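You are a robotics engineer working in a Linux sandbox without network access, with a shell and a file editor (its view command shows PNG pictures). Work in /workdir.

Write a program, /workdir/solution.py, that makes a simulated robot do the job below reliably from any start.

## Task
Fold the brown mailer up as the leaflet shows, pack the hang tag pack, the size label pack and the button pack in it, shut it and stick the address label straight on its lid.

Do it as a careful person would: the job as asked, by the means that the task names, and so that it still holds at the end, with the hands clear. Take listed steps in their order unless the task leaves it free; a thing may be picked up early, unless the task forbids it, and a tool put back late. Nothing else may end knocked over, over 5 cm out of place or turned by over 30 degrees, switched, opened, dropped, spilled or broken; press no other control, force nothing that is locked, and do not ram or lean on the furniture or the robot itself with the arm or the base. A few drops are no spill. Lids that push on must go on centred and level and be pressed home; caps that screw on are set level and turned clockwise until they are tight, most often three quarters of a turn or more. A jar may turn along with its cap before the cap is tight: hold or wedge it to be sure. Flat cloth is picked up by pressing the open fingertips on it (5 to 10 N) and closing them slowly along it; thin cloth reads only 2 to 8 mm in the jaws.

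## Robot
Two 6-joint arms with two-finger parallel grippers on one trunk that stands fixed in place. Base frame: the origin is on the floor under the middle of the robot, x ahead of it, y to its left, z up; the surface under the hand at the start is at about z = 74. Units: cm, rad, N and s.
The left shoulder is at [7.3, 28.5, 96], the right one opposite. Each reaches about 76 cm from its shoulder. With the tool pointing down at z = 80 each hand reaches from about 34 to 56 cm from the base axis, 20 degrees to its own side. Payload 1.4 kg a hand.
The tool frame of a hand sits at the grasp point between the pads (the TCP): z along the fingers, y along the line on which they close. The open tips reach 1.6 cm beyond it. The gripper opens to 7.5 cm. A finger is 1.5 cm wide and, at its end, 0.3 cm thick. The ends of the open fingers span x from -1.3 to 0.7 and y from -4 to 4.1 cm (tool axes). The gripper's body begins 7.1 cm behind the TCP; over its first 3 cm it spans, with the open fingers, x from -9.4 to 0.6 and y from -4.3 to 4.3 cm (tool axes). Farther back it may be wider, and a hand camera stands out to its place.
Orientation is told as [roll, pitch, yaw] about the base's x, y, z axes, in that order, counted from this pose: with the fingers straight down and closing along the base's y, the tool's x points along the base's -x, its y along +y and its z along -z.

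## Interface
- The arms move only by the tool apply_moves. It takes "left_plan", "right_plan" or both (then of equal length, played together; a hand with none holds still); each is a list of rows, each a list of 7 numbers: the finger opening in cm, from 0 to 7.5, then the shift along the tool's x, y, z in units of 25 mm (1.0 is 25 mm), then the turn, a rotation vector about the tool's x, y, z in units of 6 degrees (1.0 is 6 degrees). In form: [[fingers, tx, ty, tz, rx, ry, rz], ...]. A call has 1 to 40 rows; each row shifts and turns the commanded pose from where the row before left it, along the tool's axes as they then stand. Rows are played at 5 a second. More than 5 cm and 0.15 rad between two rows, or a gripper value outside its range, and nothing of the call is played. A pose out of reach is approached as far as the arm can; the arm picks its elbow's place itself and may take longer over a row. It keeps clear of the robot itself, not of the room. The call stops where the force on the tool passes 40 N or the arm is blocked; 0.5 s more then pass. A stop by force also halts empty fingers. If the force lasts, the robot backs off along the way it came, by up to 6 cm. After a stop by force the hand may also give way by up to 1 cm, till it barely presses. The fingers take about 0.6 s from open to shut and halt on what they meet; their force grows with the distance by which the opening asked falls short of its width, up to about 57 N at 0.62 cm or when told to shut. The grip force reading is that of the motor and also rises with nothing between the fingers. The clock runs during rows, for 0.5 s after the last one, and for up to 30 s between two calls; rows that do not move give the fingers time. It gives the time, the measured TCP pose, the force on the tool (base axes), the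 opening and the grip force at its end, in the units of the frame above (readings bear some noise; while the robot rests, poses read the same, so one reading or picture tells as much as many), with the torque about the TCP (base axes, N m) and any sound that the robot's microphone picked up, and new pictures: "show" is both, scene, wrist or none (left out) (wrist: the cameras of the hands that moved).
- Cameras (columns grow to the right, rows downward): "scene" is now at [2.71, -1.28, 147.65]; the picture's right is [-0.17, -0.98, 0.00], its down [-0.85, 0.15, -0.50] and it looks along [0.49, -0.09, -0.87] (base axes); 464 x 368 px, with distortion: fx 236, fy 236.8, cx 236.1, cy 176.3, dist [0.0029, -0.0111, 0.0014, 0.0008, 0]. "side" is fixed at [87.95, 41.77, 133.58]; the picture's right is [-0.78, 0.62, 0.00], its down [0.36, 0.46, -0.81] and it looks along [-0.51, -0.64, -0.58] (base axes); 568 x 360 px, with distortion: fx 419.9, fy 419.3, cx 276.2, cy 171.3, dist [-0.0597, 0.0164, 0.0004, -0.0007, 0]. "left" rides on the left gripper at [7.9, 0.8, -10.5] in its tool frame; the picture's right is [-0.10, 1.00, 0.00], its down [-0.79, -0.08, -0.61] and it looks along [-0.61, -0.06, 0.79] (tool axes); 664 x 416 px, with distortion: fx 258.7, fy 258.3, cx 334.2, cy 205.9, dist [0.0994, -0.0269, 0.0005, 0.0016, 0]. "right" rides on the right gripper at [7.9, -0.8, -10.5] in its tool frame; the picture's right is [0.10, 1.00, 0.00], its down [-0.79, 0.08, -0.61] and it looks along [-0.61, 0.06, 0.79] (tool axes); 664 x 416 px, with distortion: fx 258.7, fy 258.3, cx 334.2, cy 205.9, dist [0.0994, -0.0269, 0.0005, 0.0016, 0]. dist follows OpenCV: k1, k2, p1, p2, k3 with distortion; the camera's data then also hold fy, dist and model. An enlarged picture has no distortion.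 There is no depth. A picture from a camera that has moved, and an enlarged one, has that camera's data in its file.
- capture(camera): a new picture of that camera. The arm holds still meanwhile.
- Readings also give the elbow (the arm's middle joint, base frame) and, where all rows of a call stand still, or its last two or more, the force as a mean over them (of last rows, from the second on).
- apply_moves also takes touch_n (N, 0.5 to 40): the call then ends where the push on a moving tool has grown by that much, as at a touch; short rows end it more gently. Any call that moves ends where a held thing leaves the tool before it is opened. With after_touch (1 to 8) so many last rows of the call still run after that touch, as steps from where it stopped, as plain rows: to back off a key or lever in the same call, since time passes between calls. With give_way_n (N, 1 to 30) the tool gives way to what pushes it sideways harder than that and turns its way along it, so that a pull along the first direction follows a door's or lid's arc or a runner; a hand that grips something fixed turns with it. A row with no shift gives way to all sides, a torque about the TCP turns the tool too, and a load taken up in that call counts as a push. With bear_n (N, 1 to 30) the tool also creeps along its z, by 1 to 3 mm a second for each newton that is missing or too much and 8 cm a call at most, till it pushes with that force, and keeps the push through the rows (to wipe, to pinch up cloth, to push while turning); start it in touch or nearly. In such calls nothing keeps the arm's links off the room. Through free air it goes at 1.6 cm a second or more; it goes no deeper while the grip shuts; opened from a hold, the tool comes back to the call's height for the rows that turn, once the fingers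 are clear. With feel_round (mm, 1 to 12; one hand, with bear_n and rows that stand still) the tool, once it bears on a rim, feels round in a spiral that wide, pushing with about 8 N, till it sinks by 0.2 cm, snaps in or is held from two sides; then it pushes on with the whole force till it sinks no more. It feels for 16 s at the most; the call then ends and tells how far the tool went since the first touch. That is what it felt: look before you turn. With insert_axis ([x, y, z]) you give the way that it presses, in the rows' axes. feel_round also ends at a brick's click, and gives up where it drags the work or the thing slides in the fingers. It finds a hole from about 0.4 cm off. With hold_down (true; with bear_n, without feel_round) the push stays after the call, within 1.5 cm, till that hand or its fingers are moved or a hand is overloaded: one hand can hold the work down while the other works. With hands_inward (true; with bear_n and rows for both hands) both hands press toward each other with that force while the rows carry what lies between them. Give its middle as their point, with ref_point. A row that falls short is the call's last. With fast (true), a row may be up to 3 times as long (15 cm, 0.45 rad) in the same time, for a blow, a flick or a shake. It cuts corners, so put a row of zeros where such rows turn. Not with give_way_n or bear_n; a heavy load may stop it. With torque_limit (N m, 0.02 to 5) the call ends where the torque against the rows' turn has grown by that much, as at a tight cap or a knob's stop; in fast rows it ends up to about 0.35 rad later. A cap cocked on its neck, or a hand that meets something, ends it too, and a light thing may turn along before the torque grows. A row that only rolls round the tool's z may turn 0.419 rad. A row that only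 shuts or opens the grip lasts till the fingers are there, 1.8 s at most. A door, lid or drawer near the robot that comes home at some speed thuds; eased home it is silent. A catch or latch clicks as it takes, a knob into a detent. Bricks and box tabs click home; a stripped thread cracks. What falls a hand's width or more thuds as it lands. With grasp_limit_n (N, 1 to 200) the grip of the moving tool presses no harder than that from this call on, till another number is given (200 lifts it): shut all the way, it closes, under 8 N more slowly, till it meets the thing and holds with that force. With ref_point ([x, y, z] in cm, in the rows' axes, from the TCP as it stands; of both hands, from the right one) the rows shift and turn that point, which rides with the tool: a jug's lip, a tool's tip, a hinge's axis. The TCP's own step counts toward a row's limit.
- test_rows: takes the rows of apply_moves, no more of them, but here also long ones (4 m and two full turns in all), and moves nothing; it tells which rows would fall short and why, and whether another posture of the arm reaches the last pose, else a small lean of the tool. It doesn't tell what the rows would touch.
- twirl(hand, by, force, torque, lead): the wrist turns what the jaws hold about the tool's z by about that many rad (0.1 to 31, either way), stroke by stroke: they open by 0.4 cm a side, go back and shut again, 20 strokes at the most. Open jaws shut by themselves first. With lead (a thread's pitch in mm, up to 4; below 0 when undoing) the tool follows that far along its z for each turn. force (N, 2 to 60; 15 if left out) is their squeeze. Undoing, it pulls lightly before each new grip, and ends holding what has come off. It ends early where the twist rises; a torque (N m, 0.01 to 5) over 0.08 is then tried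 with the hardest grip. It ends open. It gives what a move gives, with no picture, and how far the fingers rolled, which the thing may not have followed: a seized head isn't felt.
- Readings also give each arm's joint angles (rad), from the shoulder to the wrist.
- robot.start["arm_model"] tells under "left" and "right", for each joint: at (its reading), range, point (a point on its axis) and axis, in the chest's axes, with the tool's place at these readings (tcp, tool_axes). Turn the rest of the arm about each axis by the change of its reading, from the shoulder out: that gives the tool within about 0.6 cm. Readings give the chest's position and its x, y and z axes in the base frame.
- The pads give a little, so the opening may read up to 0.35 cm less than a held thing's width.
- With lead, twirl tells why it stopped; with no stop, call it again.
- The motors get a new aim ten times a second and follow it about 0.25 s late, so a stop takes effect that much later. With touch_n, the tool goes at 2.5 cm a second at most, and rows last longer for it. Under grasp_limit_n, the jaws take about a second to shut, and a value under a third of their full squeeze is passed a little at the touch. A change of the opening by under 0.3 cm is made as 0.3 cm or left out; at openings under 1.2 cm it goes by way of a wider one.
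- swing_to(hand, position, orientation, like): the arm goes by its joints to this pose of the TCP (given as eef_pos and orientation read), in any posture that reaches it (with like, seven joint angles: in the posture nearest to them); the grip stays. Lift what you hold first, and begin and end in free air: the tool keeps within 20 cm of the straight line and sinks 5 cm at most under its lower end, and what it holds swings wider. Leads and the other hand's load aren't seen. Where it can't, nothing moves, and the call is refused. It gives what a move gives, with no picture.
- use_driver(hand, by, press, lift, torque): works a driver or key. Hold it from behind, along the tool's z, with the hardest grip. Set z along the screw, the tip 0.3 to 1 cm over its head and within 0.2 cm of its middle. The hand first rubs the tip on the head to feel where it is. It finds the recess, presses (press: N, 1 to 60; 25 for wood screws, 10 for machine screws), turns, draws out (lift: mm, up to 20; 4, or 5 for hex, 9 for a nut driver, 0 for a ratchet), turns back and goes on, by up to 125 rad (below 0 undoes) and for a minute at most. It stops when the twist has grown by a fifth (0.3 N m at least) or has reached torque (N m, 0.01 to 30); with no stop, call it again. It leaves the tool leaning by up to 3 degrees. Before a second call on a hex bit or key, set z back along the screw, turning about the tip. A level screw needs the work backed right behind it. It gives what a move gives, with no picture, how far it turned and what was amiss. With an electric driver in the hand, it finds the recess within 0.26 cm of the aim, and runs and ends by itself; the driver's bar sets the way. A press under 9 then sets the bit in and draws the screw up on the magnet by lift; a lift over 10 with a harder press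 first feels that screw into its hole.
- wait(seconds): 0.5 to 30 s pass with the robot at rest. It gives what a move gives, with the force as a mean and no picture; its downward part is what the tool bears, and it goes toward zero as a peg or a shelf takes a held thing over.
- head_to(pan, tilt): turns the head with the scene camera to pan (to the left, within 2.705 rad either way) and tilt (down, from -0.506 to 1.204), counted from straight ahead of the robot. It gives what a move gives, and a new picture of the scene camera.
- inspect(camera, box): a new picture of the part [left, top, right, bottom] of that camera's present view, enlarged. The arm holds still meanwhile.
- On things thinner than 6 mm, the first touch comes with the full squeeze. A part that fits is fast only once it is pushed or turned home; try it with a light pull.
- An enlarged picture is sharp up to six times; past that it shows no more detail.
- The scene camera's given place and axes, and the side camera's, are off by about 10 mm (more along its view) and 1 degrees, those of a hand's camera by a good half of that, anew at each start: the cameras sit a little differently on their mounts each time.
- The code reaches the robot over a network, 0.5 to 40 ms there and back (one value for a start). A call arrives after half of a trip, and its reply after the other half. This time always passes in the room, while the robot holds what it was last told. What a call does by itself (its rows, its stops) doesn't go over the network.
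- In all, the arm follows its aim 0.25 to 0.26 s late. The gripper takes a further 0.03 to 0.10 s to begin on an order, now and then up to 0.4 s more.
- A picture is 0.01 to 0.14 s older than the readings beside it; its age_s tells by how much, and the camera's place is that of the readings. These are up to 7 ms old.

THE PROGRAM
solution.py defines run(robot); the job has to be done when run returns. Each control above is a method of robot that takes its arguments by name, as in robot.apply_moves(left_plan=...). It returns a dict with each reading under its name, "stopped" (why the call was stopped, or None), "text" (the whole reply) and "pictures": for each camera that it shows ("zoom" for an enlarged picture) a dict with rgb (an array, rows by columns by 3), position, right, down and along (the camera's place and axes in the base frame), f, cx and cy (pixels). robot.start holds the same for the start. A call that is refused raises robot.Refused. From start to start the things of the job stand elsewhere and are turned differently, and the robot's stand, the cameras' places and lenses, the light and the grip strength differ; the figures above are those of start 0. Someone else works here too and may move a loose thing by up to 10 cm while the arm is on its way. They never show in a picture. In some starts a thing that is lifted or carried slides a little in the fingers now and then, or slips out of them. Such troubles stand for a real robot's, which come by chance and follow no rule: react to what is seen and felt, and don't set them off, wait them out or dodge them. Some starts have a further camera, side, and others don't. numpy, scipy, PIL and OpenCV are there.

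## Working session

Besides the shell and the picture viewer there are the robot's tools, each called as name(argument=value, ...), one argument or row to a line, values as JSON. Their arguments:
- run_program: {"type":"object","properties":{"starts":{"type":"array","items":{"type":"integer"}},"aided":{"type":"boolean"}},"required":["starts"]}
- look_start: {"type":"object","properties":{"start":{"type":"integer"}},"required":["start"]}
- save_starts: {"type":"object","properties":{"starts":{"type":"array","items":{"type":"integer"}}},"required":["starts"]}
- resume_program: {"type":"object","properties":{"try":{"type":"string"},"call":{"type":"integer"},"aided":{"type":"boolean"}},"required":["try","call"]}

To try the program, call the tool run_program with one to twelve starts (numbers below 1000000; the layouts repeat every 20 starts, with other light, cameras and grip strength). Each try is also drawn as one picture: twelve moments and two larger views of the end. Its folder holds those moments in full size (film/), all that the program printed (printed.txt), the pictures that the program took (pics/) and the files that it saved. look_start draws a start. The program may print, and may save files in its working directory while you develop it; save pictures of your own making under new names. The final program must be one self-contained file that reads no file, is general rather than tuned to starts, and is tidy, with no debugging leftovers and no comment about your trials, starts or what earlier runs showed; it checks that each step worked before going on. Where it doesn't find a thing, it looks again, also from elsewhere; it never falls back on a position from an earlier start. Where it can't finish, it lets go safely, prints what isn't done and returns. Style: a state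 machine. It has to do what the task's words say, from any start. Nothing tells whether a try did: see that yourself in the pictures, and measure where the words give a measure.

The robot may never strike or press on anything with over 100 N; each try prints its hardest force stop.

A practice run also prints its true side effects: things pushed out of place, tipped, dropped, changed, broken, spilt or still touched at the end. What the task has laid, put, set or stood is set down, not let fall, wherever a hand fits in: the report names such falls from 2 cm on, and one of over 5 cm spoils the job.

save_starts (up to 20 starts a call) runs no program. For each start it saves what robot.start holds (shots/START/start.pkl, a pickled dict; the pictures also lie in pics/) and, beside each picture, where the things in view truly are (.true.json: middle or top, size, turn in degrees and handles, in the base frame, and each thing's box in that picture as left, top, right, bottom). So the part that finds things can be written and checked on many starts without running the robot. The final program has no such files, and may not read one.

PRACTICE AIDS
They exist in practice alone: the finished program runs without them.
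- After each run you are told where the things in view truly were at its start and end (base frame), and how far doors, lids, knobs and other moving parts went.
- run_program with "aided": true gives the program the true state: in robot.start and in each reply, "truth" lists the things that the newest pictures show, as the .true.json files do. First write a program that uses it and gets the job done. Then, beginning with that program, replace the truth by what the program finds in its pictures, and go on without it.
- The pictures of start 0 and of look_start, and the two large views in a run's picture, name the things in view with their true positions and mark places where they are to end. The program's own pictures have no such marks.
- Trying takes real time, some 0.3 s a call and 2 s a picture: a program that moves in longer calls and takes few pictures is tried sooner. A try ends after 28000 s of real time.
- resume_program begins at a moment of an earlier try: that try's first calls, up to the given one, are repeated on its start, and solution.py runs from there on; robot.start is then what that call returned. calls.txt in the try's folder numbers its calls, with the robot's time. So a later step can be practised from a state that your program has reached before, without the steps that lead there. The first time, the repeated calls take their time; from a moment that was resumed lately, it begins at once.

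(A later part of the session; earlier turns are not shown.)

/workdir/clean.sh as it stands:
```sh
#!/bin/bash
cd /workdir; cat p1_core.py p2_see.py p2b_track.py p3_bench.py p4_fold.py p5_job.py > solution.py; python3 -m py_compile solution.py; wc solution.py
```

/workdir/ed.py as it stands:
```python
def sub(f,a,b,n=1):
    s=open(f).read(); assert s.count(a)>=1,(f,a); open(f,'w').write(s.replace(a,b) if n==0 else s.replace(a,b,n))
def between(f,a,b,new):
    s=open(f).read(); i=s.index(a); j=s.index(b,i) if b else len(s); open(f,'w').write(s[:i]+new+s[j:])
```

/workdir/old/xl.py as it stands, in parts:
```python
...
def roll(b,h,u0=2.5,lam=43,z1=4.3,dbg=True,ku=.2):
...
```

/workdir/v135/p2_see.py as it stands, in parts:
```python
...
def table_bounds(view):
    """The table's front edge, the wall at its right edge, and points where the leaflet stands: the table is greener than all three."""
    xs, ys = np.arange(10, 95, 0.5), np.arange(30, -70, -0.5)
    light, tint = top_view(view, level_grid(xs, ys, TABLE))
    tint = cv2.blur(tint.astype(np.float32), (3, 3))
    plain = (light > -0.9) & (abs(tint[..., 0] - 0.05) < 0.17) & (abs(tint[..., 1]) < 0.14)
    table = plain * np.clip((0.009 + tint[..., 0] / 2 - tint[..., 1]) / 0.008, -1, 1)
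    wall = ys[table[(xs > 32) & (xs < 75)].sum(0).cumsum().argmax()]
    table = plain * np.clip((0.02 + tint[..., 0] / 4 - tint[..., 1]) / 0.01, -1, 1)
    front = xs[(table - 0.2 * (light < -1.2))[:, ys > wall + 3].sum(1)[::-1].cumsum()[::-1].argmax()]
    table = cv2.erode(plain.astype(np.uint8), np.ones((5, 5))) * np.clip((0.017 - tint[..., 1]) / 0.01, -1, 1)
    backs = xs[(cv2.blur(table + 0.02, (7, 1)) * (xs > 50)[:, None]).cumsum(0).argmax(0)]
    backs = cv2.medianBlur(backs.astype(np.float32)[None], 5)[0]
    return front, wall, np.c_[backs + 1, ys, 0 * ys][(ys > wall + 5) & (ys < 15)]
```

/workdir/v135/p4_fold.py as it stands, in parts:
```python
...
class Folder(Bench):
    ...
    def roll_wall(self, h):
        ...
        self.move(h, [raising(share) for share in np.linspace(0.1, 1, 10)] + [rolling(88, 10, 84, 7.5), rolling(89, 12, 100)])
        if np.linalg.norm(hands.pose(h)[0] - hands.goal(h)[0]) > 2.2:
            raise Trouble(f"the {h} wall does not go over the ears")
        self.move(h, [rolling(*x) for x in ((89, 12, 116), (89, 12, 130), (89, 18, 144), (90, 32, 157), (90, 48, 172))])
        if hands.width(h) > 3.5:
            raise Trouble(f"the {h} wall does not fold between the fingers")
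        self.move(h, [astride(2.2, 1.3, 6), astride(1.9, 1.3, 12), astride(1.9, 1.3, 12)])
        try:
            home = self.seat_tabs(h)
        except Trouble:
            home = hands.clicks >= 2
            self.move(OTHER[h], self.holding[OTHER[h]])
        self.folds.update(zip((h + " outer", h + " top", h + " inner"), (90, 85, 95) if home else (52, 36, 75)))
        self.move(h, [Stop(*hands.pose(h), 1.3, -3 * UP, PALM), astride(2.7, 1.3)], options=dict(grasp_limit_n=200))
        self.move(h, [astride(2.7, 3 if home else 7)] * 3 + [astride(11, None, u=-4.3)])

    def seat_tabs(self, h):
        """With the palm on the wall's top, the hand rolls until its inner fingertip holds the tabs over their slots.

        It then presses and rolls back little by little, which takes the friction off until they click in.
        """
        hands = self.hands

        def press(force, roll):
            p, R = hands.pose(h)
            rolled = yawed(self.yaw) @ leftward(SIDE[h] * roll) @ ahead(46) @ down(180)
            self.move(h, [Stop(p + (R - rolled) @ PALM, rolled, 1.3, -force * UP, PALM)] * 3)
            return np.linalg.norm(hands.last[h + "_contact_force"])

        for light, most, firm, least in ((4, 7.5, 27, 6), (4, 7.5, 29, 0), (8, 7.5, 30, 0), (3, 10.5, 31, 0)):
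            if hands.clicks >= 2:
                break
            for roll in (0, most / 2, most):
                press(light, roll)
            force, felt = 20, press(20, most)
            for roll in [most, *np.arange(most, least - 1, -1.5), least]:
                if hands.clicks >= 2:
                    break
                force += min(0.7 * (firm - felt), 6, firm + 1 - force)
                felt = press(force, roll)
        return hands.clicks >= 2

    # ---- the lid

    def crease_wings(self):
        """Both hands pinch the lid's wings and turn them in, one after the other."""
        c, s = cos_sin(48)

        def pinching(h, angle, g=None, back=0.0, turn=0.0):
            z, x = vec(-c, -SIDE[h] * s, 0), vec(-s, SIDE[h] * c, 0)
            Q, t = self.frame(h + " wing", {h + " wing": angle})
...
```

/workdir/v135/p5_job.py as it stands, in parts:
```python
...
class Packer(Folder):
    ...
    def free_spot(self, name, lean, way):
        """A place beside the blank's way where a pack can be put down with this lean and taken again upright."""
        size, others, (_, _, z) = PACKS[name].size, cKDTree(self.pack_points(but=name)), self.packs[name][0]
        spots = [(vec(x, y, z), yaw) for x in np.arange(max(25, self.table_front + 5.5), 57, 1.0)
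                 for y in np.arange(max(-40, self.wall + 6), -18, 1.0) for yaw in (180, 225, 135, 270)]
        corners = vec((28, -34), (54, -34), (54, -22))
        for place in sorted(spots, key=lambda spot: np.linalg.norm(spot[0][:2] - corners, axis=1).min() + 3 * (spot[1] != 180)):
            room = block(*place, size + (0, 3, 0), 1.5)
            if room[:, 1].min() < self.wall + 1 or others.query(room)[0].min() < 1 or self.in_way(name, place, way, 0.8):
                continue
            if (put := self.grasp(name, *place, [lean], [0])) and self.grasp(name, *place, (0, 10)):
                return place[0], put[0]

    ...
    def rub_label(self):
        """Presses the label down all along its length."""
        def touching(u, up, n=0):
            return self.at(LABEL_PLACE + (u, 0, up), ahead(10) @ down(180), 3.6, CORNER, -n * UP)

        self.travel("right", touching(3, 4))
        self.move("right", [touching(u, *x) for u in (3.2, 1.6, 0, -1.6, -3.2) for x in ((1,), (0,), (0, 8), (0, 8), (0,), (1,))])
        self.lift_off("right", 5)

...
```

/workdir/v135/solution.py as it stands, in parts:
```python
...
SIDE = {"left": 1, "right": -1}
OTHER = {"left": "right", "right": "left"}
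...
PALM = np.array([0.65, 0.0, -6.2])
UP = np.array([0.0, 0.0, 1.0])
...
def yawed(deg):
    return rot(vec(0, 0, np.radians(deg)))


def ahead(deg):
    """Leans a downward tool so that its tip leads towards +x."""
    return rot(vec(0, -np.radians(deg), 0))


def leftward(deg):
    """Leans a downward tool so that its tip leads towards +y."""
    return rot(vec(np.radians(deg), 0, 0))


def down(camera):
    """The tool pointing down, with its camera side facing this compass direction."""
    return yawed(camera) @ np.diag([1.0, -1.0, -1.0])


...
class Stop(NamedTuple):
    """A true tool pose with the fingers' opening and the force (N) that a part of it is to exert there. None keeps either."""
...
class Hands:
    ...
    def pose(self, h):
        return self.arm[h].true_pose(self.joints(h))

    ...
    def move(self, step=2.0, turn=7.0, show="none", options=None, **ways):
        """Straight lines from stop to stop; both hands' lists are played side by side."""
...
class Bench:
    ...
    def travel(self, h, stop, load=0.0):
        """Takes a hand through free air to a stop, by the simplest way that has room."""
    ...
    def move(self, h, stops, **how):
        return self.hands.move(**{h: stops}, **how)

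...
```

```bash
cd /workdir && python3 - <<'E'
from ed import *
sub('p2_see.py','''    """The table's front edge, the wall at its right edge, and points where the leaflet stands: the table is greener than all three."""
''','''    """The table's front edge, the wall at its right edge, and points where the leaflet stands.

    The table is greener than all three, and its front edge is a dark line.
    """
''')
sub('p2_see.py','''    table = cv2.erode(plain.astype(np.uint8), np.ones((5, 5)))''','''    beside = np.roll(plain, -5, 0) & np.roll(plain, -3, 0) & (plain | (light < -0.9)) & (ys > wall + 3)
    darker = (beside & (np.roll(light, -3, 0) - light > 0.12)).sum(1) / beside.sum(1).clip(30, None)
    front = (xs - 1)[(darker > 0.55) & (xs < 36)].max(initial=front)
    table = cv2.erode(plain.astype(np.uint8), np.ones((5, 5)))''')
sub('p5_job.py','self.table_front + 5.5','self.table_front + 6.5')
E
python3 t24.py | cut -c1-150 | sed -n '3p;5p;11p;15p'; tail -32 runs/135_start192/calls.txt | tr '\n' ';'; ls runs/135_start192/pics | grep png | tail -24 | tr '\n' ' '; tail -22 runs/135_start195/calls.txt | tr '\n' ';'
```

```text
2 (15, 63, -44) 102:20.5,-43.5,65 142:19.5,-43.5,63 162:19.5,-44.0,63 182:21.0,-46.0,65
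4 (25.5, 77, -44) 124:23.5,-47.5,76 144:25.0,-49.0,78 184:24.0,-47.5,77
10 (29.5, 77, -44) 130:29.0,-44.5,76 150:29.0,-42.5,76 190:30.0,-43.5,78
14 (29.5, 85, -44) 114:28.5,-45.0,83 134:29.5,-44.5,84 154:28.0,-44.0,82
801 1168.0 s apply_moves;802 1170.6 s apply_moves;803 1171.3 s swing_to;804 1174.3 s apply_moves;805 1175.1 s swing_to;806 1176.6 s apply_moves;807 1177.3 s apply_moves;808 1178.3 s apply_moves;809 1179.4 s apply_moves;810 1181.8 s apply_moves;811 1182.5 s swing_to;812 1183.6 s head_to;813 1183.7 s inspect;814 1184.4 s apply_moves;815 1185.2 s apply_moves;816 1190.5 s apply_moves;817 1191.3 s swing_to;818 1193.5 s apply_moves;819 1194.2 s swing_to;820 1196.8 s apply_moves;821 1197.5 s swing_to;822 1206.1 s apply_moves;823 1207.0 s apply_moves;824 1208.3 s apply_moves;825 1210.5 s apply_moves;826 1211.2 s swing_to;827 1213.7 s apply_moves;828 1214.4 s swing_to;829 1215.4 s head_to;830 1215.5 s inspect;831 1216.3 s apply_moves;832 1217.0 s apply_moves;757_scene.png 758_zoom.png 759_left.png 760_right.png 775_scene.png 776_zoom.png 777_left.png 778_right.png 808_scene.png 809_zoom.png 810_left.png 811_right.png 816_scene.png 817_zoom.png 820_left.png 828_right.png 847_scene.png 848_zoom.png 849_left.png 850_right.png 864_scene.png 865_zoom.png 866_left.png 867_right.png 788 1153.9 s apply_moves;789 1156.7 s apply_moves;790 1158.3 s apply_moves;791 1159.0 s swing_to;792 1160.8 s apply_moves;793 1161.9 s apply_moves;794 1163.5 s apply_moves;795 1165.4 s apply_moves;796 1166.8 s apply_moves;797 1169.3 s apply_moves;798 1170.1 s swing_to;799 1173.0 s apply_moves;800 1173.8 s swing_to;801 1182.4 s apply_moves;802 1183.1 s apply_moves;803 1184.4 s apply_moves;804 1186.8 s apply_moves;805 1187.5 s swing_to;806 1188.6 s head_to;807 1188.6 s inspect;808 1189.4 s apply_moves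;809 1190.1 s apply_moves;
```

View /workdir/runs/135_start192/film.png

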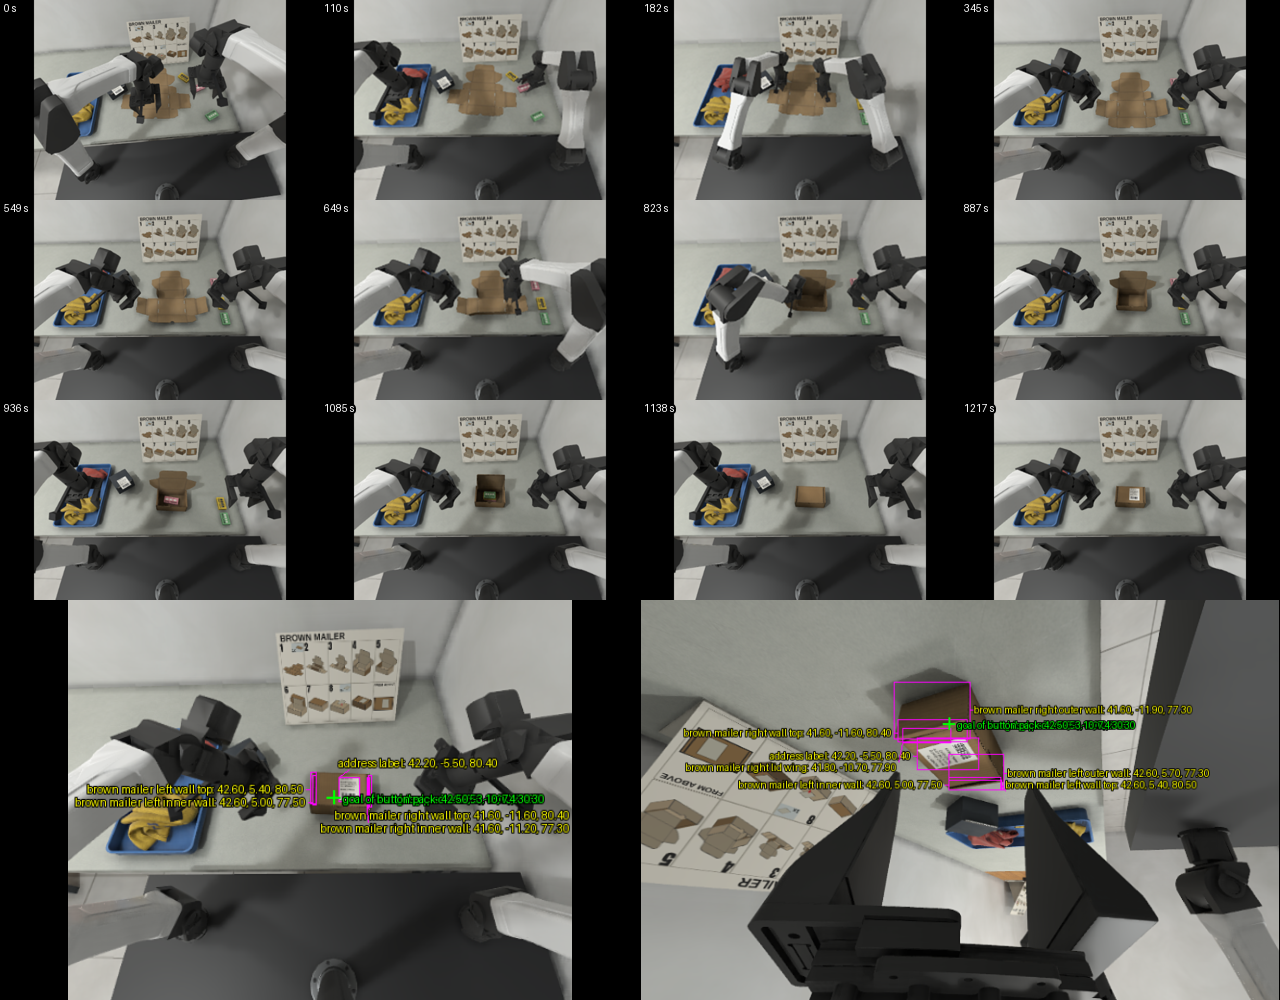

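```bash
cd /workdir && cat p1_core.py
```

```text
"""Fold a roll-end mailer, put three packs in it, shut it and stick the address label on its lid.

Lengths are in cm and angles in degrees, except for joint angles and rotation vectors (rad).
The mailer's own frame has its origin on the table under the middle of the base, u towards the
back wall, v to the left and z up.
"""
import re
from collections import Counter
from enum import Enum
from itertools import product
from typing import NamedTuple

import cv2
import numpy as np
from scipy.spatial import cKDTree
from scipy.spatial.transform import Rotation

TABLE = 74.0
PLATFORM_FRONT, PLATFORM_TOP = 15.5, 86.3        # the robot's own shoulder platform
SIDE = {"left": 1, "right": -1}
OTHER = {"left": "right", "right": "left"}
TIP = np.array([0.0, 0.0, 1.6])          # middle of the fingers' ends, in the tool frame
CORNER = np.array([0.6, 0.0, 1.6])       # their corner on the camera's side, where the fingers are straight
PALM = np.array([0.65, 0.0, -6.2])
UP = np.array([0.0, 0.0, 1.0])
FREE = np.zeros(3)


class Trouble(Exception):
    """A step did not work."""


# ---------------------------------------------------------------- geometry

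def vec(*x):
    return np.array(x, float)


def unit(v):
    return np.asarray(v, float) / np.linalg.norm(v)


def rot(w):
    return cv2.Rodrigues(np.asarray(w, float))[0]


def rotvec(R):
    return Rotation.from_matrix(R).as_rotvec()


def cos_sin(deg):
    return np.cos(np.radians(deg)), np.sin(np.radians(deg))


def wrap(deg, period=360.0):
    return (deg + period / 2) % period - period / 2


def yawed(deg):
    return rot(vec(0, 0, np.radians(deg)))


def ahead(deg):
    """Leans a downward tool so that its tip leads towards +x."""
    return rot(vec(0, -np.radians(deg), 0))


def leftward(deg):
    """Leans a downward tool so that its tip leads towards +y."""
    return rot(vec(np.radians(deg), 0, 0))


def down(camera):
    """The tool pointing down, with its camera side facing this compass direction."""
    return yawed(camera) @ np.diag([1.0, -1.0, -1.0])


def tool(h, forward, inward, camera):
    """A tool attitude told for the left hand and mirrored for the right one; inward leans the tip towards the other hand."""
    return ahead(forward) @ leftward(-SIDE[h] * inward) @ down(SIDE[h] * camera)


def block(centre, yaw, size, spacing=np.inf):
    """The corners of an upright block, or a grid of points that fills it."""
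    grid = np.meshgrid(*[np.linspace(-s / 2, s / 2, int(s / spacing) + 2) for s in size])
    return centre + np.stack(grid, -1).reshape(-1, 3) @ yawed(yaw).T


def slopes(f, x, step):
    """A function's value and its derivatives, by central differences."""
    return f(x), np.stack([(f(x + d) - f(x - d)) / (2 * d.sum()) for d in np.diag(step)], 1)


def robust_fit(linearised, start, spread, scales, noise=0.4):
    """Gauss-Newton with a shrinking outlier scale and a Gaussian prior round the start."""
    x = np.array(start, float)
    prior = np.diag(1 / np.asarray(spread, float) ** 2)
    for scale in scales:
        e, J = linearised(x)
        w = 1 / (1 + (e / scale) ** 2) ** 2 / max(noise, 2 * scale) ** 2
        x -= np.linalg.solve(J.T @ (J * w[:, None]) + prior, J.T @ (w * e) + prior @ (x - start))
    return x


def through_pose(residual, pose_of, x):
    """Linearises a residual that depends on x only by way of a camera pose."""
    p, R = pose_of(x)
    e, by_pose = slopes(lambda d: residual(p + d[:3], rot(d[3:]) @ R), np.zeros(6), [0.06] * 3 + [0.002] * 3)
    moved = [pose_of(x + d) for d in np.eye(len(x)) * 1e-4]
    return e, by_pose @ np.array([np.r_[p1 - p, (R1 @ R.T)[[2, 0, 1], [1, 2, 0]]] for p1, R1 in moved]).T / 1e-4


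# ---------------------------------------------------------------- arms

class Arm:
    """One arm's kinematics, with the errors between its motors' readings and its true pose.

    errors: six joint offsets, sag of elbow and wrist, scale of two wrist joints, a shift and a tilt
    of the whole arm, and the shift and turn of the hand camera on its mount.
    """
    JOINTS = [0, 1, 3, 4, 5, 6]
    STRAIGHTEST = 0.6                    # with a straighter elbow the tool's place and force are poorly known
    STIFFNESS = vec(7000, 7500, 7500, 1400, 1100, 1100)      # N cm / rad
    SPREAD = np.r_[np.radians([1.5, 1.0, 1.0, 3.5, 3.5, 3.5, 0.12, 0.25, 0.5, 0.4]), [3.0] * 3, np.radians([1.0] * 2),
                   [0.5] * 3, np.radians([1.2] * 3)]
    USUAL = np.r_[np.radians([0, 0, 0, 0, 0, 0, 0.45, -0.25]), np.zeros(13)]
    # Spheres (x, y, z, radius) that cover a finger, tip first, and the rest of the hand.
    FINGER = np.array([(0, 0.1, 1.1, 0.55), (-0.7, 0.3, -0.4, 1.1), (-0.3, 0.8, -2.5, 1.0), (-2.8, 0.8, -2.5, 1.1),
                       (-0.5, 1.4, -5.3, 1.4), (-4.2, 1.4, -5.2, 1.5), (-8, 1.4, -6.4, 1.5)])
    HAND = np.array([(-1, 3, -8, 1.8), (-1, -3, -8, 1.8), (-7.6, 3, -8, 1.8), (-7.6, -3, -8, 1.8), (-4.4, 0, -9.5, 3.1),
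                     (-4.4, 0, -13, 3.1), (-4.4, 0, -16.6, 3.6), (-8.3, 0, -10, 1.5), (8.6, 0, -11.6, 2.1), (4, 0, -11.8, 0.8)])

    def __init__(self, model, chest):
        self.zero = vec(*model["at"])[self.JOINTS]
        self.limits = np.array(model["range"], float)[self.JOINTS]
        self.points = np.array(model["point"], float)[self.JOINTS] + chest
        self.axes = np.array([unit(model["axis"][j]) for j in self.JOINTS])
        self.tcp = vec(*model["tcp"]) + chest
        self.tool = Rotation.from_matrix(np.array(model["tool_axes"]).T).as_matrix()
        self.errors = np.zeros(len(self.SPREAD))

    def chain(self, q):
        """Tool place and axes, and each joint's point and axis, for an arm without errors."""
        R, t, points, axes = np.eye(3), np.zeros(3), [], []
        for point, axis, angle in zip(self.points, self.axes, q - self.zero):
            points.append(R @ point + t)
            axes.append(R @ axis)
            R = R @ rot(axis * angle)
            t = points[-1] - R @ point
        return R @ self.tcp + t, R @ self.tool, np.array(points), np.array(axes)

    def bend(self, q, errors):
        """What the true joint angles have over the motors' ones."""
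        p, R, points, axes = self.chain(q)
        masses = np.array([(points[2] + points[3]) / 2, points[3], points[4], p + R @ vec(-4, 0, -11)])
        load = [np.cross(masses[j - 2:] - points[j], -UP) @ axes[j] @ vec(0.1, 0.04, 0.04, 0.08)[j - 2:] for j in (2, 3)]
        wrist = errors[7] * load[1] + errors[8] * (q[3] - 0.6)
        return errors[:6] + vec(0, 0, errors[6] * load[0], wrist, errors[9] * (q[4] - 1.57), 0)

    def true_chain(self, q, errors):
        p, R, points, axes = self.chain(q + self.bend(q, errors) if errors.any() else q)
        tilt = rot(np.r_[errors[13:15], 0])
        shift = errors[10:13] + self.points[0] - tilt @ self.points[0]
        return tilt @ p + shift, tilt @ R, points @ tilt.T + shift, axes @ tilt.T

    def true_pose(self, q, errors=None):
        return self.true_chain(q, self.errors if errors is None else errors)[:2]

    def drift(self):
        """How far the wrist truly is from where the robot reckons it, with the hand over the middle of the table."""
        q = self.solve(vec(36, self.points[0, 1] / 4, TABLE), ahead(15) @ down(180), vec(0, 0.5, 1.3, 1, 1.57, 0))[0]
        return self.true_chain(q, self.errors)[2][3] - self.chain(q)[2][3]

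    def spheres(self, q, g, tips=True, errors=None):
        """Centres and radii of spheres that cover the hand and the forearm."""
        p, R, points, axes = self.true_chain(q, self.errors if errors is None else errors)
        finger = self.FINGER[0 if tips else 3:] + (0, g / 2, 0, 0)
        hand = np.vstack([self.HAND, finger, finger * (1, -1, 1, 1)])
        motor = p + R @ self.HAND[6, :3] - 6.5 * axes[4]
        forearm = np.linspace(points[3], points[2], 5)
        return np.vstack([p + hand[:, :3] @ R.T, motor, forearm]), np.r_[hand[:, 3], 3.6, 4.6, [3.8] * 4]

    def platform_room(self, q):
        """How far the robot reckons an aim to be from its own platform; it holds back one that comes within a centimetre."""
        centres, radii = self.spheres(q, 7.5, errors=0 * self.errors)
        return (np.maximum(centres[:, 0] - PLATFORM_FRONT, centres[:, 2] - PLATFORM_TOP) - radii).min()

    def give_per_newton(self, q, part=TIP):
        """How far each joint's aim has to lead for a force at a part of the tool."""
        p, R, points, axes = self.chain(q)
        return np.cross(axes, p + R @ part - points) / self.STIFFNESS[:, None]

    def solve(self, p, R, seed, errors=None):
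        """Motor angles that put the true tool at a pose, and by how far they miss it (cm)."""
        best = None
        for q in (seed, vec(*seed[:3], 0.5, 1.57, 1.2), vec(*seed[:3], 0.5, 1.57, -1.2)):
            for _ in range(40):
                here, turned, points, axes = self.true_chain(q, self.errors if errors is None else errors)
                miss = np.r_[p - here, 20 * rotvec(R @ turned.T)]
                if np.linalg.norm(miss) < 0.005:
                    return q, 0.0
                J = np.r_[np.cross(axes, here - points).T, 20 * axes.T]
                dq = np.linalg.solve(J.T @ J + np.eye(6), J.T @ miss)
                q = np.clip(q + dq / max(1, np.abs(dq).max() / 0.4), *self.limits.T)
            if best is None or np.linalg.norm(miss) < best[1] - 0.1:
                best = q, np.linalg.norm(miss)
        return best


class Stop(NamedTuple):
    """A true tool pose with the fingers' opening and the force (N) that a part of it is to exert there. None keeps either."""
    p: np.ndarray
    R: np.ndarray
    g: float = None
    push: np.ndarray = FREE
    part: np.ndarray = TIP


class Hands:
    """Moves both tools through stops. The joints are springs: aim = where a hand should be + give, which makes its push."""

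    def __init__(self, robot):
        self.robot, self.last = robot, robot.start
        self.arm = {h: Arm(robot.start["arm_model"][h], vec(*robot.start["chest position"])) for h in SIDE}
        self.opening = {h: min(7.5, self.last[h + "_grip_width"]) for h in SIDE}
        self.want, self.give, self.sent, self.clicks, self.moved_last = {}, {}, {}, 0, "right"
        for h in SIDE:
            self.resync(h)

    def resync(self, h):
        self.want[h], self.give[h], self.sent[h] = self.joints(h), np.zeros(6), self.reading(h)

    def settle(self, h):
        """Counts on from where the hand has got to, under the strain that it now has."""
        q = self.joints(h)
        self.want[h], self.give[h] = q, self.want[h] + self.give[h] - q

    def joints(self, h):
        """The motors' angles, taken from the pose reading, which has less noise than theirs."""
        arm, read = self.arm[h], vec(*self.last[h + "_joint angles"])[Arm.JOINTS]
        q, miss = arm.solve(*self.reading(h), read, 0 * arm.errors)
        return q if miss < 0.05 else read

    def reading(self, h):
        turn = Rotation.from_euler("xyz", self.last[h + "_orientation"]).as_matrix()
        return vec(*self.last[h + "_eef_pos"]), turn @ down(180)

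    def pose(self, h):
        return self.arm[h].true_pose(self.joints(h))

    def goal(self, h):
        return self.arm[h].true_pose(self.want[h])

    def width(self, h):
        return self.last[h + "_grip_width"]

    def force(self, h):
        """The force that the tip exerts, by how far the joints give."""
        q = self.joints(h)
        return np.linalg.lstsq(self.arm[h].give_per_newton(q), self.want[h] + self.give[h] - q, rcond=None)[0]

    def leeway(self, h, stop, margin=0.05):
        """How much nearer to the platform a stop might be; far below zero if the joints, less a margin, do not reach it."""
        arm = self.arm[h]
        q, miss = arm.solve(stop.p, stop.R, self.want[h])
        if miss > 0.05 or min(np.abs(arm.limits - q[:, None]).min(), q[2] - arm.STRAIGHTEST) < margin:
            return -100.0
        return arm.platform_room(q + arm.give_per_newton(q, stop.part) @ stop.push) - 1

    def reaches(self, h, stop, margin=0.05):
        return self.leeway(h, stop, margin) > 0

    def solve(self, h, p, R, seed):
        q, miss = self.arm[h].solve(p, R, seed)
        if miss > 1.0:
            raise Trouble(f"the {h} hand does not reach {np.round(p, 1)}")
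        return q

    def move(self, step=2.0, turn=7.0, show="none", options=None, **ways):
        """Straight lines from stop to stop; both hands' lists are played side by side."""
        ways = {h: way if isinstance(way, list) else [way] for h, way in ways.items()}
        tracks = {h: [(self.want[h], self.give[h], self.opening[h])] for h in ways}
        for stops in zip(*ways.values()):
            legs, count = {}, 1
            for h, (p, R, g, push, part) in zip(ways, stops):
                q, give, opening = tracks[h][-1]
                p0, R0 = self.arm[h].true_pose(q)
                more = 0 * give if push is None else self.arm[h].give_per_newton(self.arm[h].solve(p, R, q)[0], part) @ push - give
                legs[h] = p0, R0, p - p0, rotvec(R0.T @ R), give, more, opening if g is None else g
                need = max(np.linalg.norm(p - p0) / step, np.degrees(np.linalg.norm(legs[h][3])) / turn, abs(more).max() / 0.03)
                count = max(count, int(np.ceil(need - 0.05)))
            for h, (p0, R0, shift, swing, give, more, g) in legs.items():
                for k in np.arange(1, count + 1) / count:
                    tracks[h].append((self.solve(h, p0 + k * shift, R0 @ rot(k * swing), tracks[h][-1][0]), give + k * more, g))
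        return self.play(tracks, show, options)

    def swing(self, h, route, g):
        """Goes through free air by the joints, from one set of motor angles to the next."""
        self.play({h: [(self.want[h], self.give[h], g)] + [(q, np.zeros(6), g) for q in route]})
        self.anchor(h)

    def anchor(self, h):
        """Tells the robot a free hand's aim in absolute terms, since it shifts the aim of a hand that was held back."""
        p, R = self.arm[h].chain(self.want[h])[:2]
        try:
            self.last = self.robot.swing_to(hand=h, position=p.tolist(), like=np.insert(self.want[h], 2, 0).tolist(),
                                            orientation=Rotation.from_matrix(R @ down(180).T).as_euler("xyz").tolist())
        except self.robot.Refused:
            return
        self.sent[h] = p, R
        if self.last["stopped"]:
            self.resync(h)

    def play(self, tracks, show="none", options=None):
        """Has lists of (motor angles, give, opening) played.

        Card slipping past a finger ends a call, and so does a row that the robot holds back; the rest is then played anew.
        """
        self.moved_last = next(iter(tracks))
        while len(tracks[self.moved_last]) > 1:
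            aims = {h: (self.want[h], self.give[h], self.opening[h]) for h in SIDE}
            rows, poses, heads_for = self.rows(tracks)
            for i in range(0, len(heads_for), 40):
                plans = {h + "_plan": rows[h][i:i + 40] for h in rows}
                self.last = self.robot.apply_moves(show=show if i + 40 >= len(heads_for) else "none", **plans, **(options or {}))
                self.clicks += self.last["text"].count("click")
                short = re.findall(r"(left|right) hand out of reach.*?row (\d+):.*?short by ([\d.]+) cm and ([\d.]+) rad", self.last["text"])
                if self.last["stopped"] or short:
                    break
            else:
                break
            if self.last["stopped"]:
                for h in SIDE:
                    self.resync(h)
                if "left the tool" not in self.last["stopped"]:
                    raise Trouble(self.last["stopped"])
                point = heads_for[i + int(re.search(r"row (\d+)", self.last["stopped"])[1]) - 1]
                tracks = {h: tracks[h][point:] if h in tracks else [aims[h]] * (heads_for[-1] + 1 - point) for h in SIDE}
            else:
                row = i + int(short[0][1]) - 1
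                missing = {h: float(cm) + 20 * float(rad) for h, _, cm, rad in short}
                for h, track in tracks.items():
                    self.cut_short(h, *poses[h][row:row + 2], missing.get(h, 0), track[heads_for[row]])
                if max(missing.values()) > 2.5:
                    raise Trouble(f"the {max(missing, key=missing.get)} hand is held back")
                tracks = {h: track[heads_for[row] + 1:] for h, track in tracks.items()}
            tracks = {h: [(self.want[h], self.give[h], 0)] + track for h, track in tracks.items()}
        return self.last

    def cut_short(self, h, start, end, missing, point):
        """Counts on from the aim at which the robot left a row."""
        (p, R), (q, self.give[h], self.opening[h]) = start, point
        shift, turn = end[0] - p, rotvec(R.T @ end[1])
        done = max(0, 1 - missing / (np.linalg.norm(shift) + 20 * np.linalg.norm(turn) + 1e-6))
        self.sent[h] = p + done * shift, R @ rot(done * turn)
        self.want[h] = self.arm[h].solve(*self.sent[h], q + self.give[h], 0 * self.arm[h].errors)[0] - self.give[h]

    def rows(self, tracks):
        """For each hand the rows and the aims between them, and for each row the point of the tracks that it heads for."""
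        rows, poses, heads_for = {h: [] for h in tracks}, {h: [self.sent[h]] for h in tracks}, []
        for i in range(1, len(tracks[self.moved_last])):
            for count in range(1, 200):
                legs = {h: self.leg(h, track[i - 1], track[i], count) for h, track in tracks.items()}
                if all(np.linalg.norm(row[1:4]) < 1.7 and np.linalg.norm(row[4:]) < 1.4 for leg, _ in legs.values() for row in leg):
                    break
            heads_for += [i] * count
            for h, (leg, aims) in legs.items():
                rows[h] += leg
                poses[h] += aims
                self.sent[h], (self.want[h], self.give[h], self.opening[h]) = aims[-1], tracks[h][i]
        return rows, poses, heads_for

    def leg(self, h, start, end, count):
        aims = [self.arm[h].chain(q)[:2] for q in np.linspace(start[0] + start[1], end[0] + end[1], count + 1)[1:]]
        return [np.r_[end[2], R0.T @ (p - p0) / 2.5, np.degrees(rotvec(R0.T @ R)) / 6].tolist()
                for (p0, R0), (p, R) in zip([self.sent[h]] + aims, aims)], aims

    def rest(self, h, g=None, rows=2, show="none", options=None):
        """Stands still, to work the fingers or to let the arm settle."""
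        return self.play({h: [(self.want[h], self.give[h], self.opening[h] if g is None else g)] * (rows + 1)}, show, options)
```

```bash
cd /workdir && cat aid.py | cut -c1-260 | sed -n 1,140p; grep -hE "seat" runs/130_start16[0579]/log.txt runs/128_start14[45]/log.txt | cut -c1-220 | head -40
```

```text
BOUNDS={(36.6,-10.0):(24,75,-56),(36.6,4.3):(18,75,-46),(25.5,-2.3):(15,63,-44),(34.1,-11.2):(17,68,-48),(38.0,-3.7):(25.5,77,-44),(33.2,3.2):(19,70,-43),(42.5,4.9):(25,77,-44),(44.1,2.3):(26.5,81,-43),(39.3,2.0):(24,77,-44),(39.2,0.7):(21,74,-42),(38.8,2.1):(
def fmt(folds, keys=None): return ' '.join(f"{short(k)}={v:.0f}" for k, v in folds.items() if (abs(v) > 1.5 if keys is None else k in keys))
def logged(cls, names):
    for n in names:
        def w(s, *a, _f=getattr(cls, n), _n=n, **k):
            log(f'- {s.robot.n} {_n}', *[x for x in a if isinstance(x, (str, int, float))]); return _f(s, *a, **k)
        setattr(cls, n, w)
def stepped(cls):
    for st in list(State)[:-1]:
        def w(s, _f=getattr(cls, 'do_' + st.name.lower())):
            s.ck(); return _f(s)
        setattr(cls, 'do_' + st.name.lower(), w)
class Logged(Dev): pass
logged(Logged, 'fold_back_ear raise_front crease_inner_wall set_front fold_front_ear crease_outer_wall hold_back_up roll_wall crease_wings flatten_wings crease_tuck shut_lid raise_lid shift_hold slide_blank carry_box take_pack shift_pack draw_pack_in pack take
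stepped(Logged)
def true_state(s):
    T = s.robot.truth; t = T.get('brown mailer')
    folds = {keyof(k): v['now'] for k, v in T.items() if 'now' in v and keyof(k) in PANELS}
    if t: c, y = s.gauged(t['centre'], t['yaw']); return vec(*c[:2], TABLE), y, folds, t['tilt']
    return None, None, folds, None
class Aided(Logged):
    def find_bounds(s):
        s.save('over', [s.overview()], centre=s.centre, yaw=s.yaw); s.set_gauge(); s.robot.inspect(camera='scene', box=[150, 20, 330, 140])
        f, l, w = BOUNDS[min(BOUNDS, key=lambda k: np.linalg.norm(s.gauge[0][:2] - k))]; d = s.gauge[1] - s.gauge[0]
        s.table_front, s.wall, s.leaflet = f, w, np.linspace((l, -25, 0), (l, 25, 0), 40); log('gauge', s.gauge, 'bounds', f, l, w)
    def calibrate_hand(s, h):
        r = Job.calibrate_hand(s, h); log('cal', h, '%.2f' % r, np.degrees(s.hands.arm[h].errors[:6]).round(1)); return r
    def true_pack(s, n):
        t = s.robot.truth.get(n); return t and s.gauged(t['centre'], t['yaw'] - 90)
    def true_label(s):
        t = s.robot.truth.get('address label'); return t and s.gauged(t['centre'], t['yaw'])
    def find_packs(s, names):
        s.park(); s.robot.truth.clear(); o = s.overview(); first = not getattr(s, 'had_packs', 0); s.had_packs = 1
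        if any(n not in s.robot.truth for n in names):
            s.travel('right', Stop(vec(27, -28, TABLE + 24), down(180), 7.5)); s.save('hsearch', [s.hand_view('right')])
        for n in names:
            s.packs.pop(n, None); p = s.true_pack(n); log('   pack', n, p)
            if p:
                s.packs[n] = p
                if first: s.save('pack', [s.close_up(o, block(*p, (14, 14, 2)))], name=n)
    def find_label(s):
        s.park(); o = s.overview(); s.label = s.true_label(); log('   label', s.label)
        s.save('label', [s.close_up(o, block(*s.label, (14, 14, 2))), o])
    def look(s, *changed):
        s.robot.truth.clear(); before = s.centre, s.yaw, dict(s.folds)
        for h in SIDE: s.travel(h, LOOKOUT[h])
        frames = panel_frames(s.folds)
        points = [s.world(frames[name][0] @ vec(u, v, 0) + frames[name][1]) for name, (*_, outline) in PANELS.items() for u, v in outline]
        views = [s.close_up(s.overview(), points, 10)] + [s.hand_view(h) for h in SIDE]
        c, y, folds, tilt = true_state(s)
        if c is None or any(k not in folds for k in changed if k in PANELS and k != 'base'):
            try: s.robot.capture(camera='side'); c, y, folds, tilt = true_state(s)
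            except s.robot.Refused: pass
        s.save('look', views, centre=before[0], yaw=before[1], folds=before[2], changed=changed, packs=dict(s.packs), packed=list(s.packed), label=s.label, state=s.state.name)
        if c is not None: s.centre, s.yaw = c, y
        s.folds.update(folds)
        log(f'  LOOK {s.robot.n} t={s.robot.t:.0f}', c if c is None else c[:2].round(1), '%.0f' % s.yaw, f'TILT {tilt}' if tilt else '', '| pred', fmt(before[2], changed[:4]), '|', fmt(folds), '| hidden', ' '.join(short(k) for k in PANELS if k not in folds and
def aided_run(robot, cls=None):
    s = (cls or Aided)(robot); G = globals()
    def fit_pack(view, n, c, y): s.save('hpack', [view], name=n, guess=(c, y)); return s.true_pack(n)
    def fit_label(view, c, y): s.save('hlabel', [view], guess=(c, y)); return s.true_label()
    def fit_hanging_label(view, expected, axes): s.save('hang', [view], expected=expected, axes=axes); log('   hang', expected, s.true_label()); return 0, 0, 0
    G.update(fit_pack=fit_pack, fit_label=fit_label, fit_hanging_label=fit_hanging_label, print=lambda *a: log('PRINT', *a))
    try: s.run()
    except Exception: log(traceback.format_exc())
    t = s.robot.truth.get('address label'); m = s.robot.truth.get('brown mailer')
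    if t and m: log('label in box frame', (vec(*t['centre']) - vec(*m['centre'][:2], 74)) @ yawed(m['yaw'] + 90), wrap(t['yaw'] - m['yaw']), t['tilt'])
    log('END', s.state.name, s.robot.n, s.robot.t)
def tr(s, tag, keys, h=None, cams=('side', 'scene'), hs=()):
    """log the truth of some creases, taking as few pictures as needed"""
    s.robot.truth.clear()
    for c in ([h] if h else []) + list(cams):
        try: s.robot.capture(camera=c)
        except s.robot.Refused: continue
        c_, y, folds, tilt = true_state(s)
        if all(k in folds for k in keys): break
    log('  TR', s.robot.n, tag, ' '.join(f"{short(k)}={folds[k]:.1f}" if k in folds else short(k) + '=?' for k in keys), '' if c_ is None else f'box {c_[:2].round(1)} {y:.0f} {tilt}',
        *[f"| {x[0]} g={s.hands.width(x):.2f} gf={s.hands.last[x + '_grasp_force']:.0f} tip={s.where(x).round(2)} f={(s.hands.force(x) @ yawed(s.yaw)).round(0)} read={(vec(*s.hands.last[x + '_contact_force']) @ yawed(s.yaw)).round(0)}" for x in hs or ([h] if h
    return folds
Dev.tr = tr
class Checked(Logged):
    def find_bounds(s):
        Job.find_bounds(s); s.set_gauge(); s.robot.inspect(camera='scene', box=[150, 20, 330, 140])
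        log('gauge', s.gauge, 'bounds', s.table_front, s.wall, s.leaflet[:, 0].min(), BOUNDS[min(BOUNDS, key=lambda k: np.linalg.norm(s.gauge[0][:2] - k))])
    calibrate_hand = Aided.calibrate_hand; true_pack = Aided.true_pack; true_label = Aided.true_label
    def find_packs(s, names):
        Job.find_packs(s, names); o = []
        for n in names:
            p, t = s.packs.get(n), s.true_pack(n)
            o.append(short(n) + (' MISSING' if p is None else f' {p[0][:2].round(0)} {p[1]:.0f}') + ('' if p is not None and t is not None and np.linalg.norm(p[0] - t[0]) < .6 else f' TRUE {t}'))
        log('   packs', *o)
    def find_label(s):
        Job.find_label(s); log('   label', s.label, s.true_label())
    def look(s, *changed):
        s.robot.truth.clear(); before = s.centre, s.yaw, dict(s.folds); G = globals(); real = G['track_mailer']; got = []
        def spy(views, guesses, ch): r = real(views, guesses, ch); got.append((views, guesses, r)); return r
        G['track_mailer'] = spy
        try: return Job.look(s, *changed)
        finally:
            G['track_mailer'] = real
            if got:
                s.save('look', got[0][0], centre=before[0], yaw=before[1], folds=before[2], guesses=got[0][1], changed=changed, packs=dict(s.packs), packed=list(s.packed), label=s.label, state=s.state.name)
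                c, y, folds, tilt = true_state(s); bad = [f'{short(k)}={s.folds[k]:.0f}/{v:.0f}' for k, v in folds.items() if abs(s.folds[k] - v) > 6]
                if c is not None and (np.linalg.norm(c - s.centre) > .45 or abs(wrap(y - s.yaw)) > 1.5): bad.append(f'{c[:2].round(1)} {y:.0f}')
                log(f'  LOOK {s.robot.n} t={s.robot.t:.0f}', s.centre[:2].round(1), '%.0f' % s.yaw, f'TILT {tilt}' if tilt else '', '| pred', fmt(before[2], changed[:4]), '|', fmt({**s.folds, **folds}), '| share', *['%.2f' % g[2][1] for g in got], *(['WRONG'] 
TRACE = {}; FELT = []
def traced_move(s, h, stops, **how):
    r = Job.move(s, h, stops, **how); who = sys._getframe(1).f_code.co_name
    if who == 'press': FELT.append(f"{-stops[0].push[2]:.0f}/{np.linalg.norm(s.hands.last[h + '_contact_force']):.0f}")
    if who in TRACE: s.tr(who, TRACE[who], cams=('side', 'scene', 'right'), hs=(h,))
    return r
def seat(s, h):
    n = s.robot.n; FELT.clear(); r = None
    try: r = Job.seat_tabs(s, h); return r
    finally: log('   seat', h, r, 'calls', s.robot.n - n, *FELT)
Checked.move = traced_move; Checked.seat_tabs = seat
def checked_run(robot, cls=None):
    s = (cls or Checked)(robot); G = globals(); real = dict(G)
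    def fit_hanging_label(view, expected, axes):
        s.save('hang', [view], expected=expected, axes=axes); r = real['fit_hanging_label'](view, expected, axes); t = s.true_label(); log('   hang', r, 'true', t and ((t[0] - expected) @ axes, wrap(t[1] - s.yaw))); return r
    G.update(fit_hanging_label=fit_hanging_label, print=lambda *a: log('PRINT', *a))
    try: s.run()
    except Exception: log(traceback.format_exc())
    t = s.robot.truth.get('address label'); m = s.robot.truth.get('brown mailer')
    if t and m: log('label in box frame', (vec(*t['centre']) - vec(*m['centre'][:2], 74)) @ yawed(m['yaw'] + 90), wrap(t['yaw'] - m['yaw']), t['tilt'])
    log('END', s.state.name, s.robot.n, s.robot.t)
   seat right True calls 17 4/8 4/6 4/5 20/12 26/19 28/25 28/28 27/33 4/17 4/10 4/10 20/25 23/29 23/31 22/29 22/29
   seat left True calls 5 4/4 4/2 4/3 20/20 25/26
   seat right True calls 17 4/4 4/3 4/3 20/14 26/26 26/30 25/26 26/27 4/13 4/10 4/7 20/23 24/27 26/25
   seat left True calls 16 4/7 4/5 4/3 20/21 24/27 24/27 24/27 24/26 4/9 4/6 4/5 20/20
   seat right True calls 14 4/7 4/4 4/2 20/16 26/27 26/29 24/28 24/27 4/12 4/7 4/7 20/23 24/26
   seat left True calls 5 4/4 4/3 4/4 20/22 24/25
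   seat right True calls 9 4/4 4/2 4/1 20/19 25/26 26/27 26/24
   seat left True calls 6 4/5 4/4 4/4 20/18 26/25 27/27
   seat right True calls 25 8/7 8/6 8/3 20/19 26/25 29/29 30/32 28/30 28/27 30/31 30/30 29/32 28/30 27/29 4/11 4/7 4/8 20/21 25/24 27/26
   seat left True calls 6 8/8 8/8 8/7 20/18 26/25
   seat right True calls 13 8/10 8/8 8/6 20/16 26/26 29/32 28/32 26/31 26/29 26/30 26/27 28/30
   seat left True calls 5 8/8 8/8 8/8 20/19 26/27
```

```bash
cd /workdir && python3 - <<'E'
from ed import *
between('p4_fold.py','    def seat_tabs','    # ---- the lid','''    def seat_tabs(self, h):
        """With the palm on the wall's top, the hand rolls until its inner fingertip holds the tabs over their slots.

        It then presses and rolls back little by little, which takes the friction off until they click in,
        and at last presses them right home.
        """
        hands = self.hands

        def press(force, roll):
            p, R = hands.pose(h)
            rolled = yawed(self.yaw) @ leftward(SIDE[h] * roll) @ ahead(46) @ down(180)
            self.move(h, [Stop(p + (R - rolled) @ PALM, rolled, 1.3, -force * UP, PALM)] * 3)
            return np.linalg.norm(hands.last[h + "_contact_force"])

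        def bear_down(firm, rolls, till_click):
            force, felt = 20, press(20, rolls[0])
            for roll in rolls:
                if till_click and hands.clicks >= 2:
                    break
                force += min(0.7 * (firm - felt), 6, firm + 1 - force)
                felt = press(force, roll)

        for light, most, firm, least in ((4, 7.5, 27, 6), (4, 7.5, 29, 0), (8, 7.5, 30, 0), (3, 10.5, 31, 0)):
            if hands.clicks < 2:
                for roll in (0, most / 2, most):
                    press(light, roll)
                bear_down(firm, [most, *np.arange(most, least - 1, -1.5), least], True)
        if hands.clicks >= 2:
            bear_down(32, [3, 2, 1, 1], False)

''')
sub('p4_fold.py','''        try:
            home = self.seat_tabs(h)
        except Trouble:
            home = hands.clicks >= 2
            self.move(OTHER[h], self.holding[OTHER[h]])
''','''        try:
            self.seat_tabs(h)
        except Trouble:
            self.move(OTHER[h], self.holding[OTHER[h]])
        home = hands.clicks >= 2
''')
sub('p5_job.py','''        self.travel("right", touching(3, 4))
        self.move("right", [touching(u, *x) for u in (3.2, 1.6, 0, -1.6, -3.2) for x in ((1,), (0,), (0, 8), (0, 8), (0,), (1,))])
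''','''        dab = (1, 0), (0.5, 0), (0.2, 0), (0, 0), (0, 3), (0, 8), (0, 8), (0, 0), (1, 0)
        self.travel("right", touching(3, 4))
        self.move("right", [touching(u, *x) for u in (3.2, 1.6, 0, -1.6, -3.2) for x in dab])
''')
E
./clean.sh; for m in black ruff yapf autopep8 pycodestyle pylint flake8; do python3 -c "import $m" 2>/dev/null && echo have $m; done; awk '{n=length($0); if(n>120)a++; if(n>130)b++; if(n>140)c++; if(n>150)d++} END{print a,b,c,d}' solution.py
python3 - <<'E'
import ast,re,collections
s=open('/workdir/solution.py').read(); t=ast.parse(s)
words=collections.Counter(re.findall(r'[A-Za-z_]\w*',s))
defs=set()
for n in ast.walk(t):
    if isinstance(n,(ast.FunctionDef,ast.ClassDef)): defs.add(n.name)
    if isinstance(n,ast.Name) and isinstance(n.ctx,ast.Store): defs.add(n.id)
    if isinstance(n,ast.Attribute) and isinstance(n.ctx,ast.Store): defs.add(n.attr)
print([d for d in defs if words[d]<2 and not d.startswith('do_')])
for f in ast.walk(t):
    if isinstance(f,ast.FunctionDef):
        st={n.id for n in ast.walk(f) if isinstance(n,ast.Name) and isinstance(n.ctx,ast.Store)}|{a.arg for a in f.args.args}
        ld={n.id for n in ast.walk(f) if isinstance(n,ast.Name) and isinstance(n.ctx,ast.Load)}
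        u=st-ld-{'_','self'}
        if u: print(f.name,u)
E
```

```text
  2363  16028 124152 solution.py
134 53 18 5
[]
```

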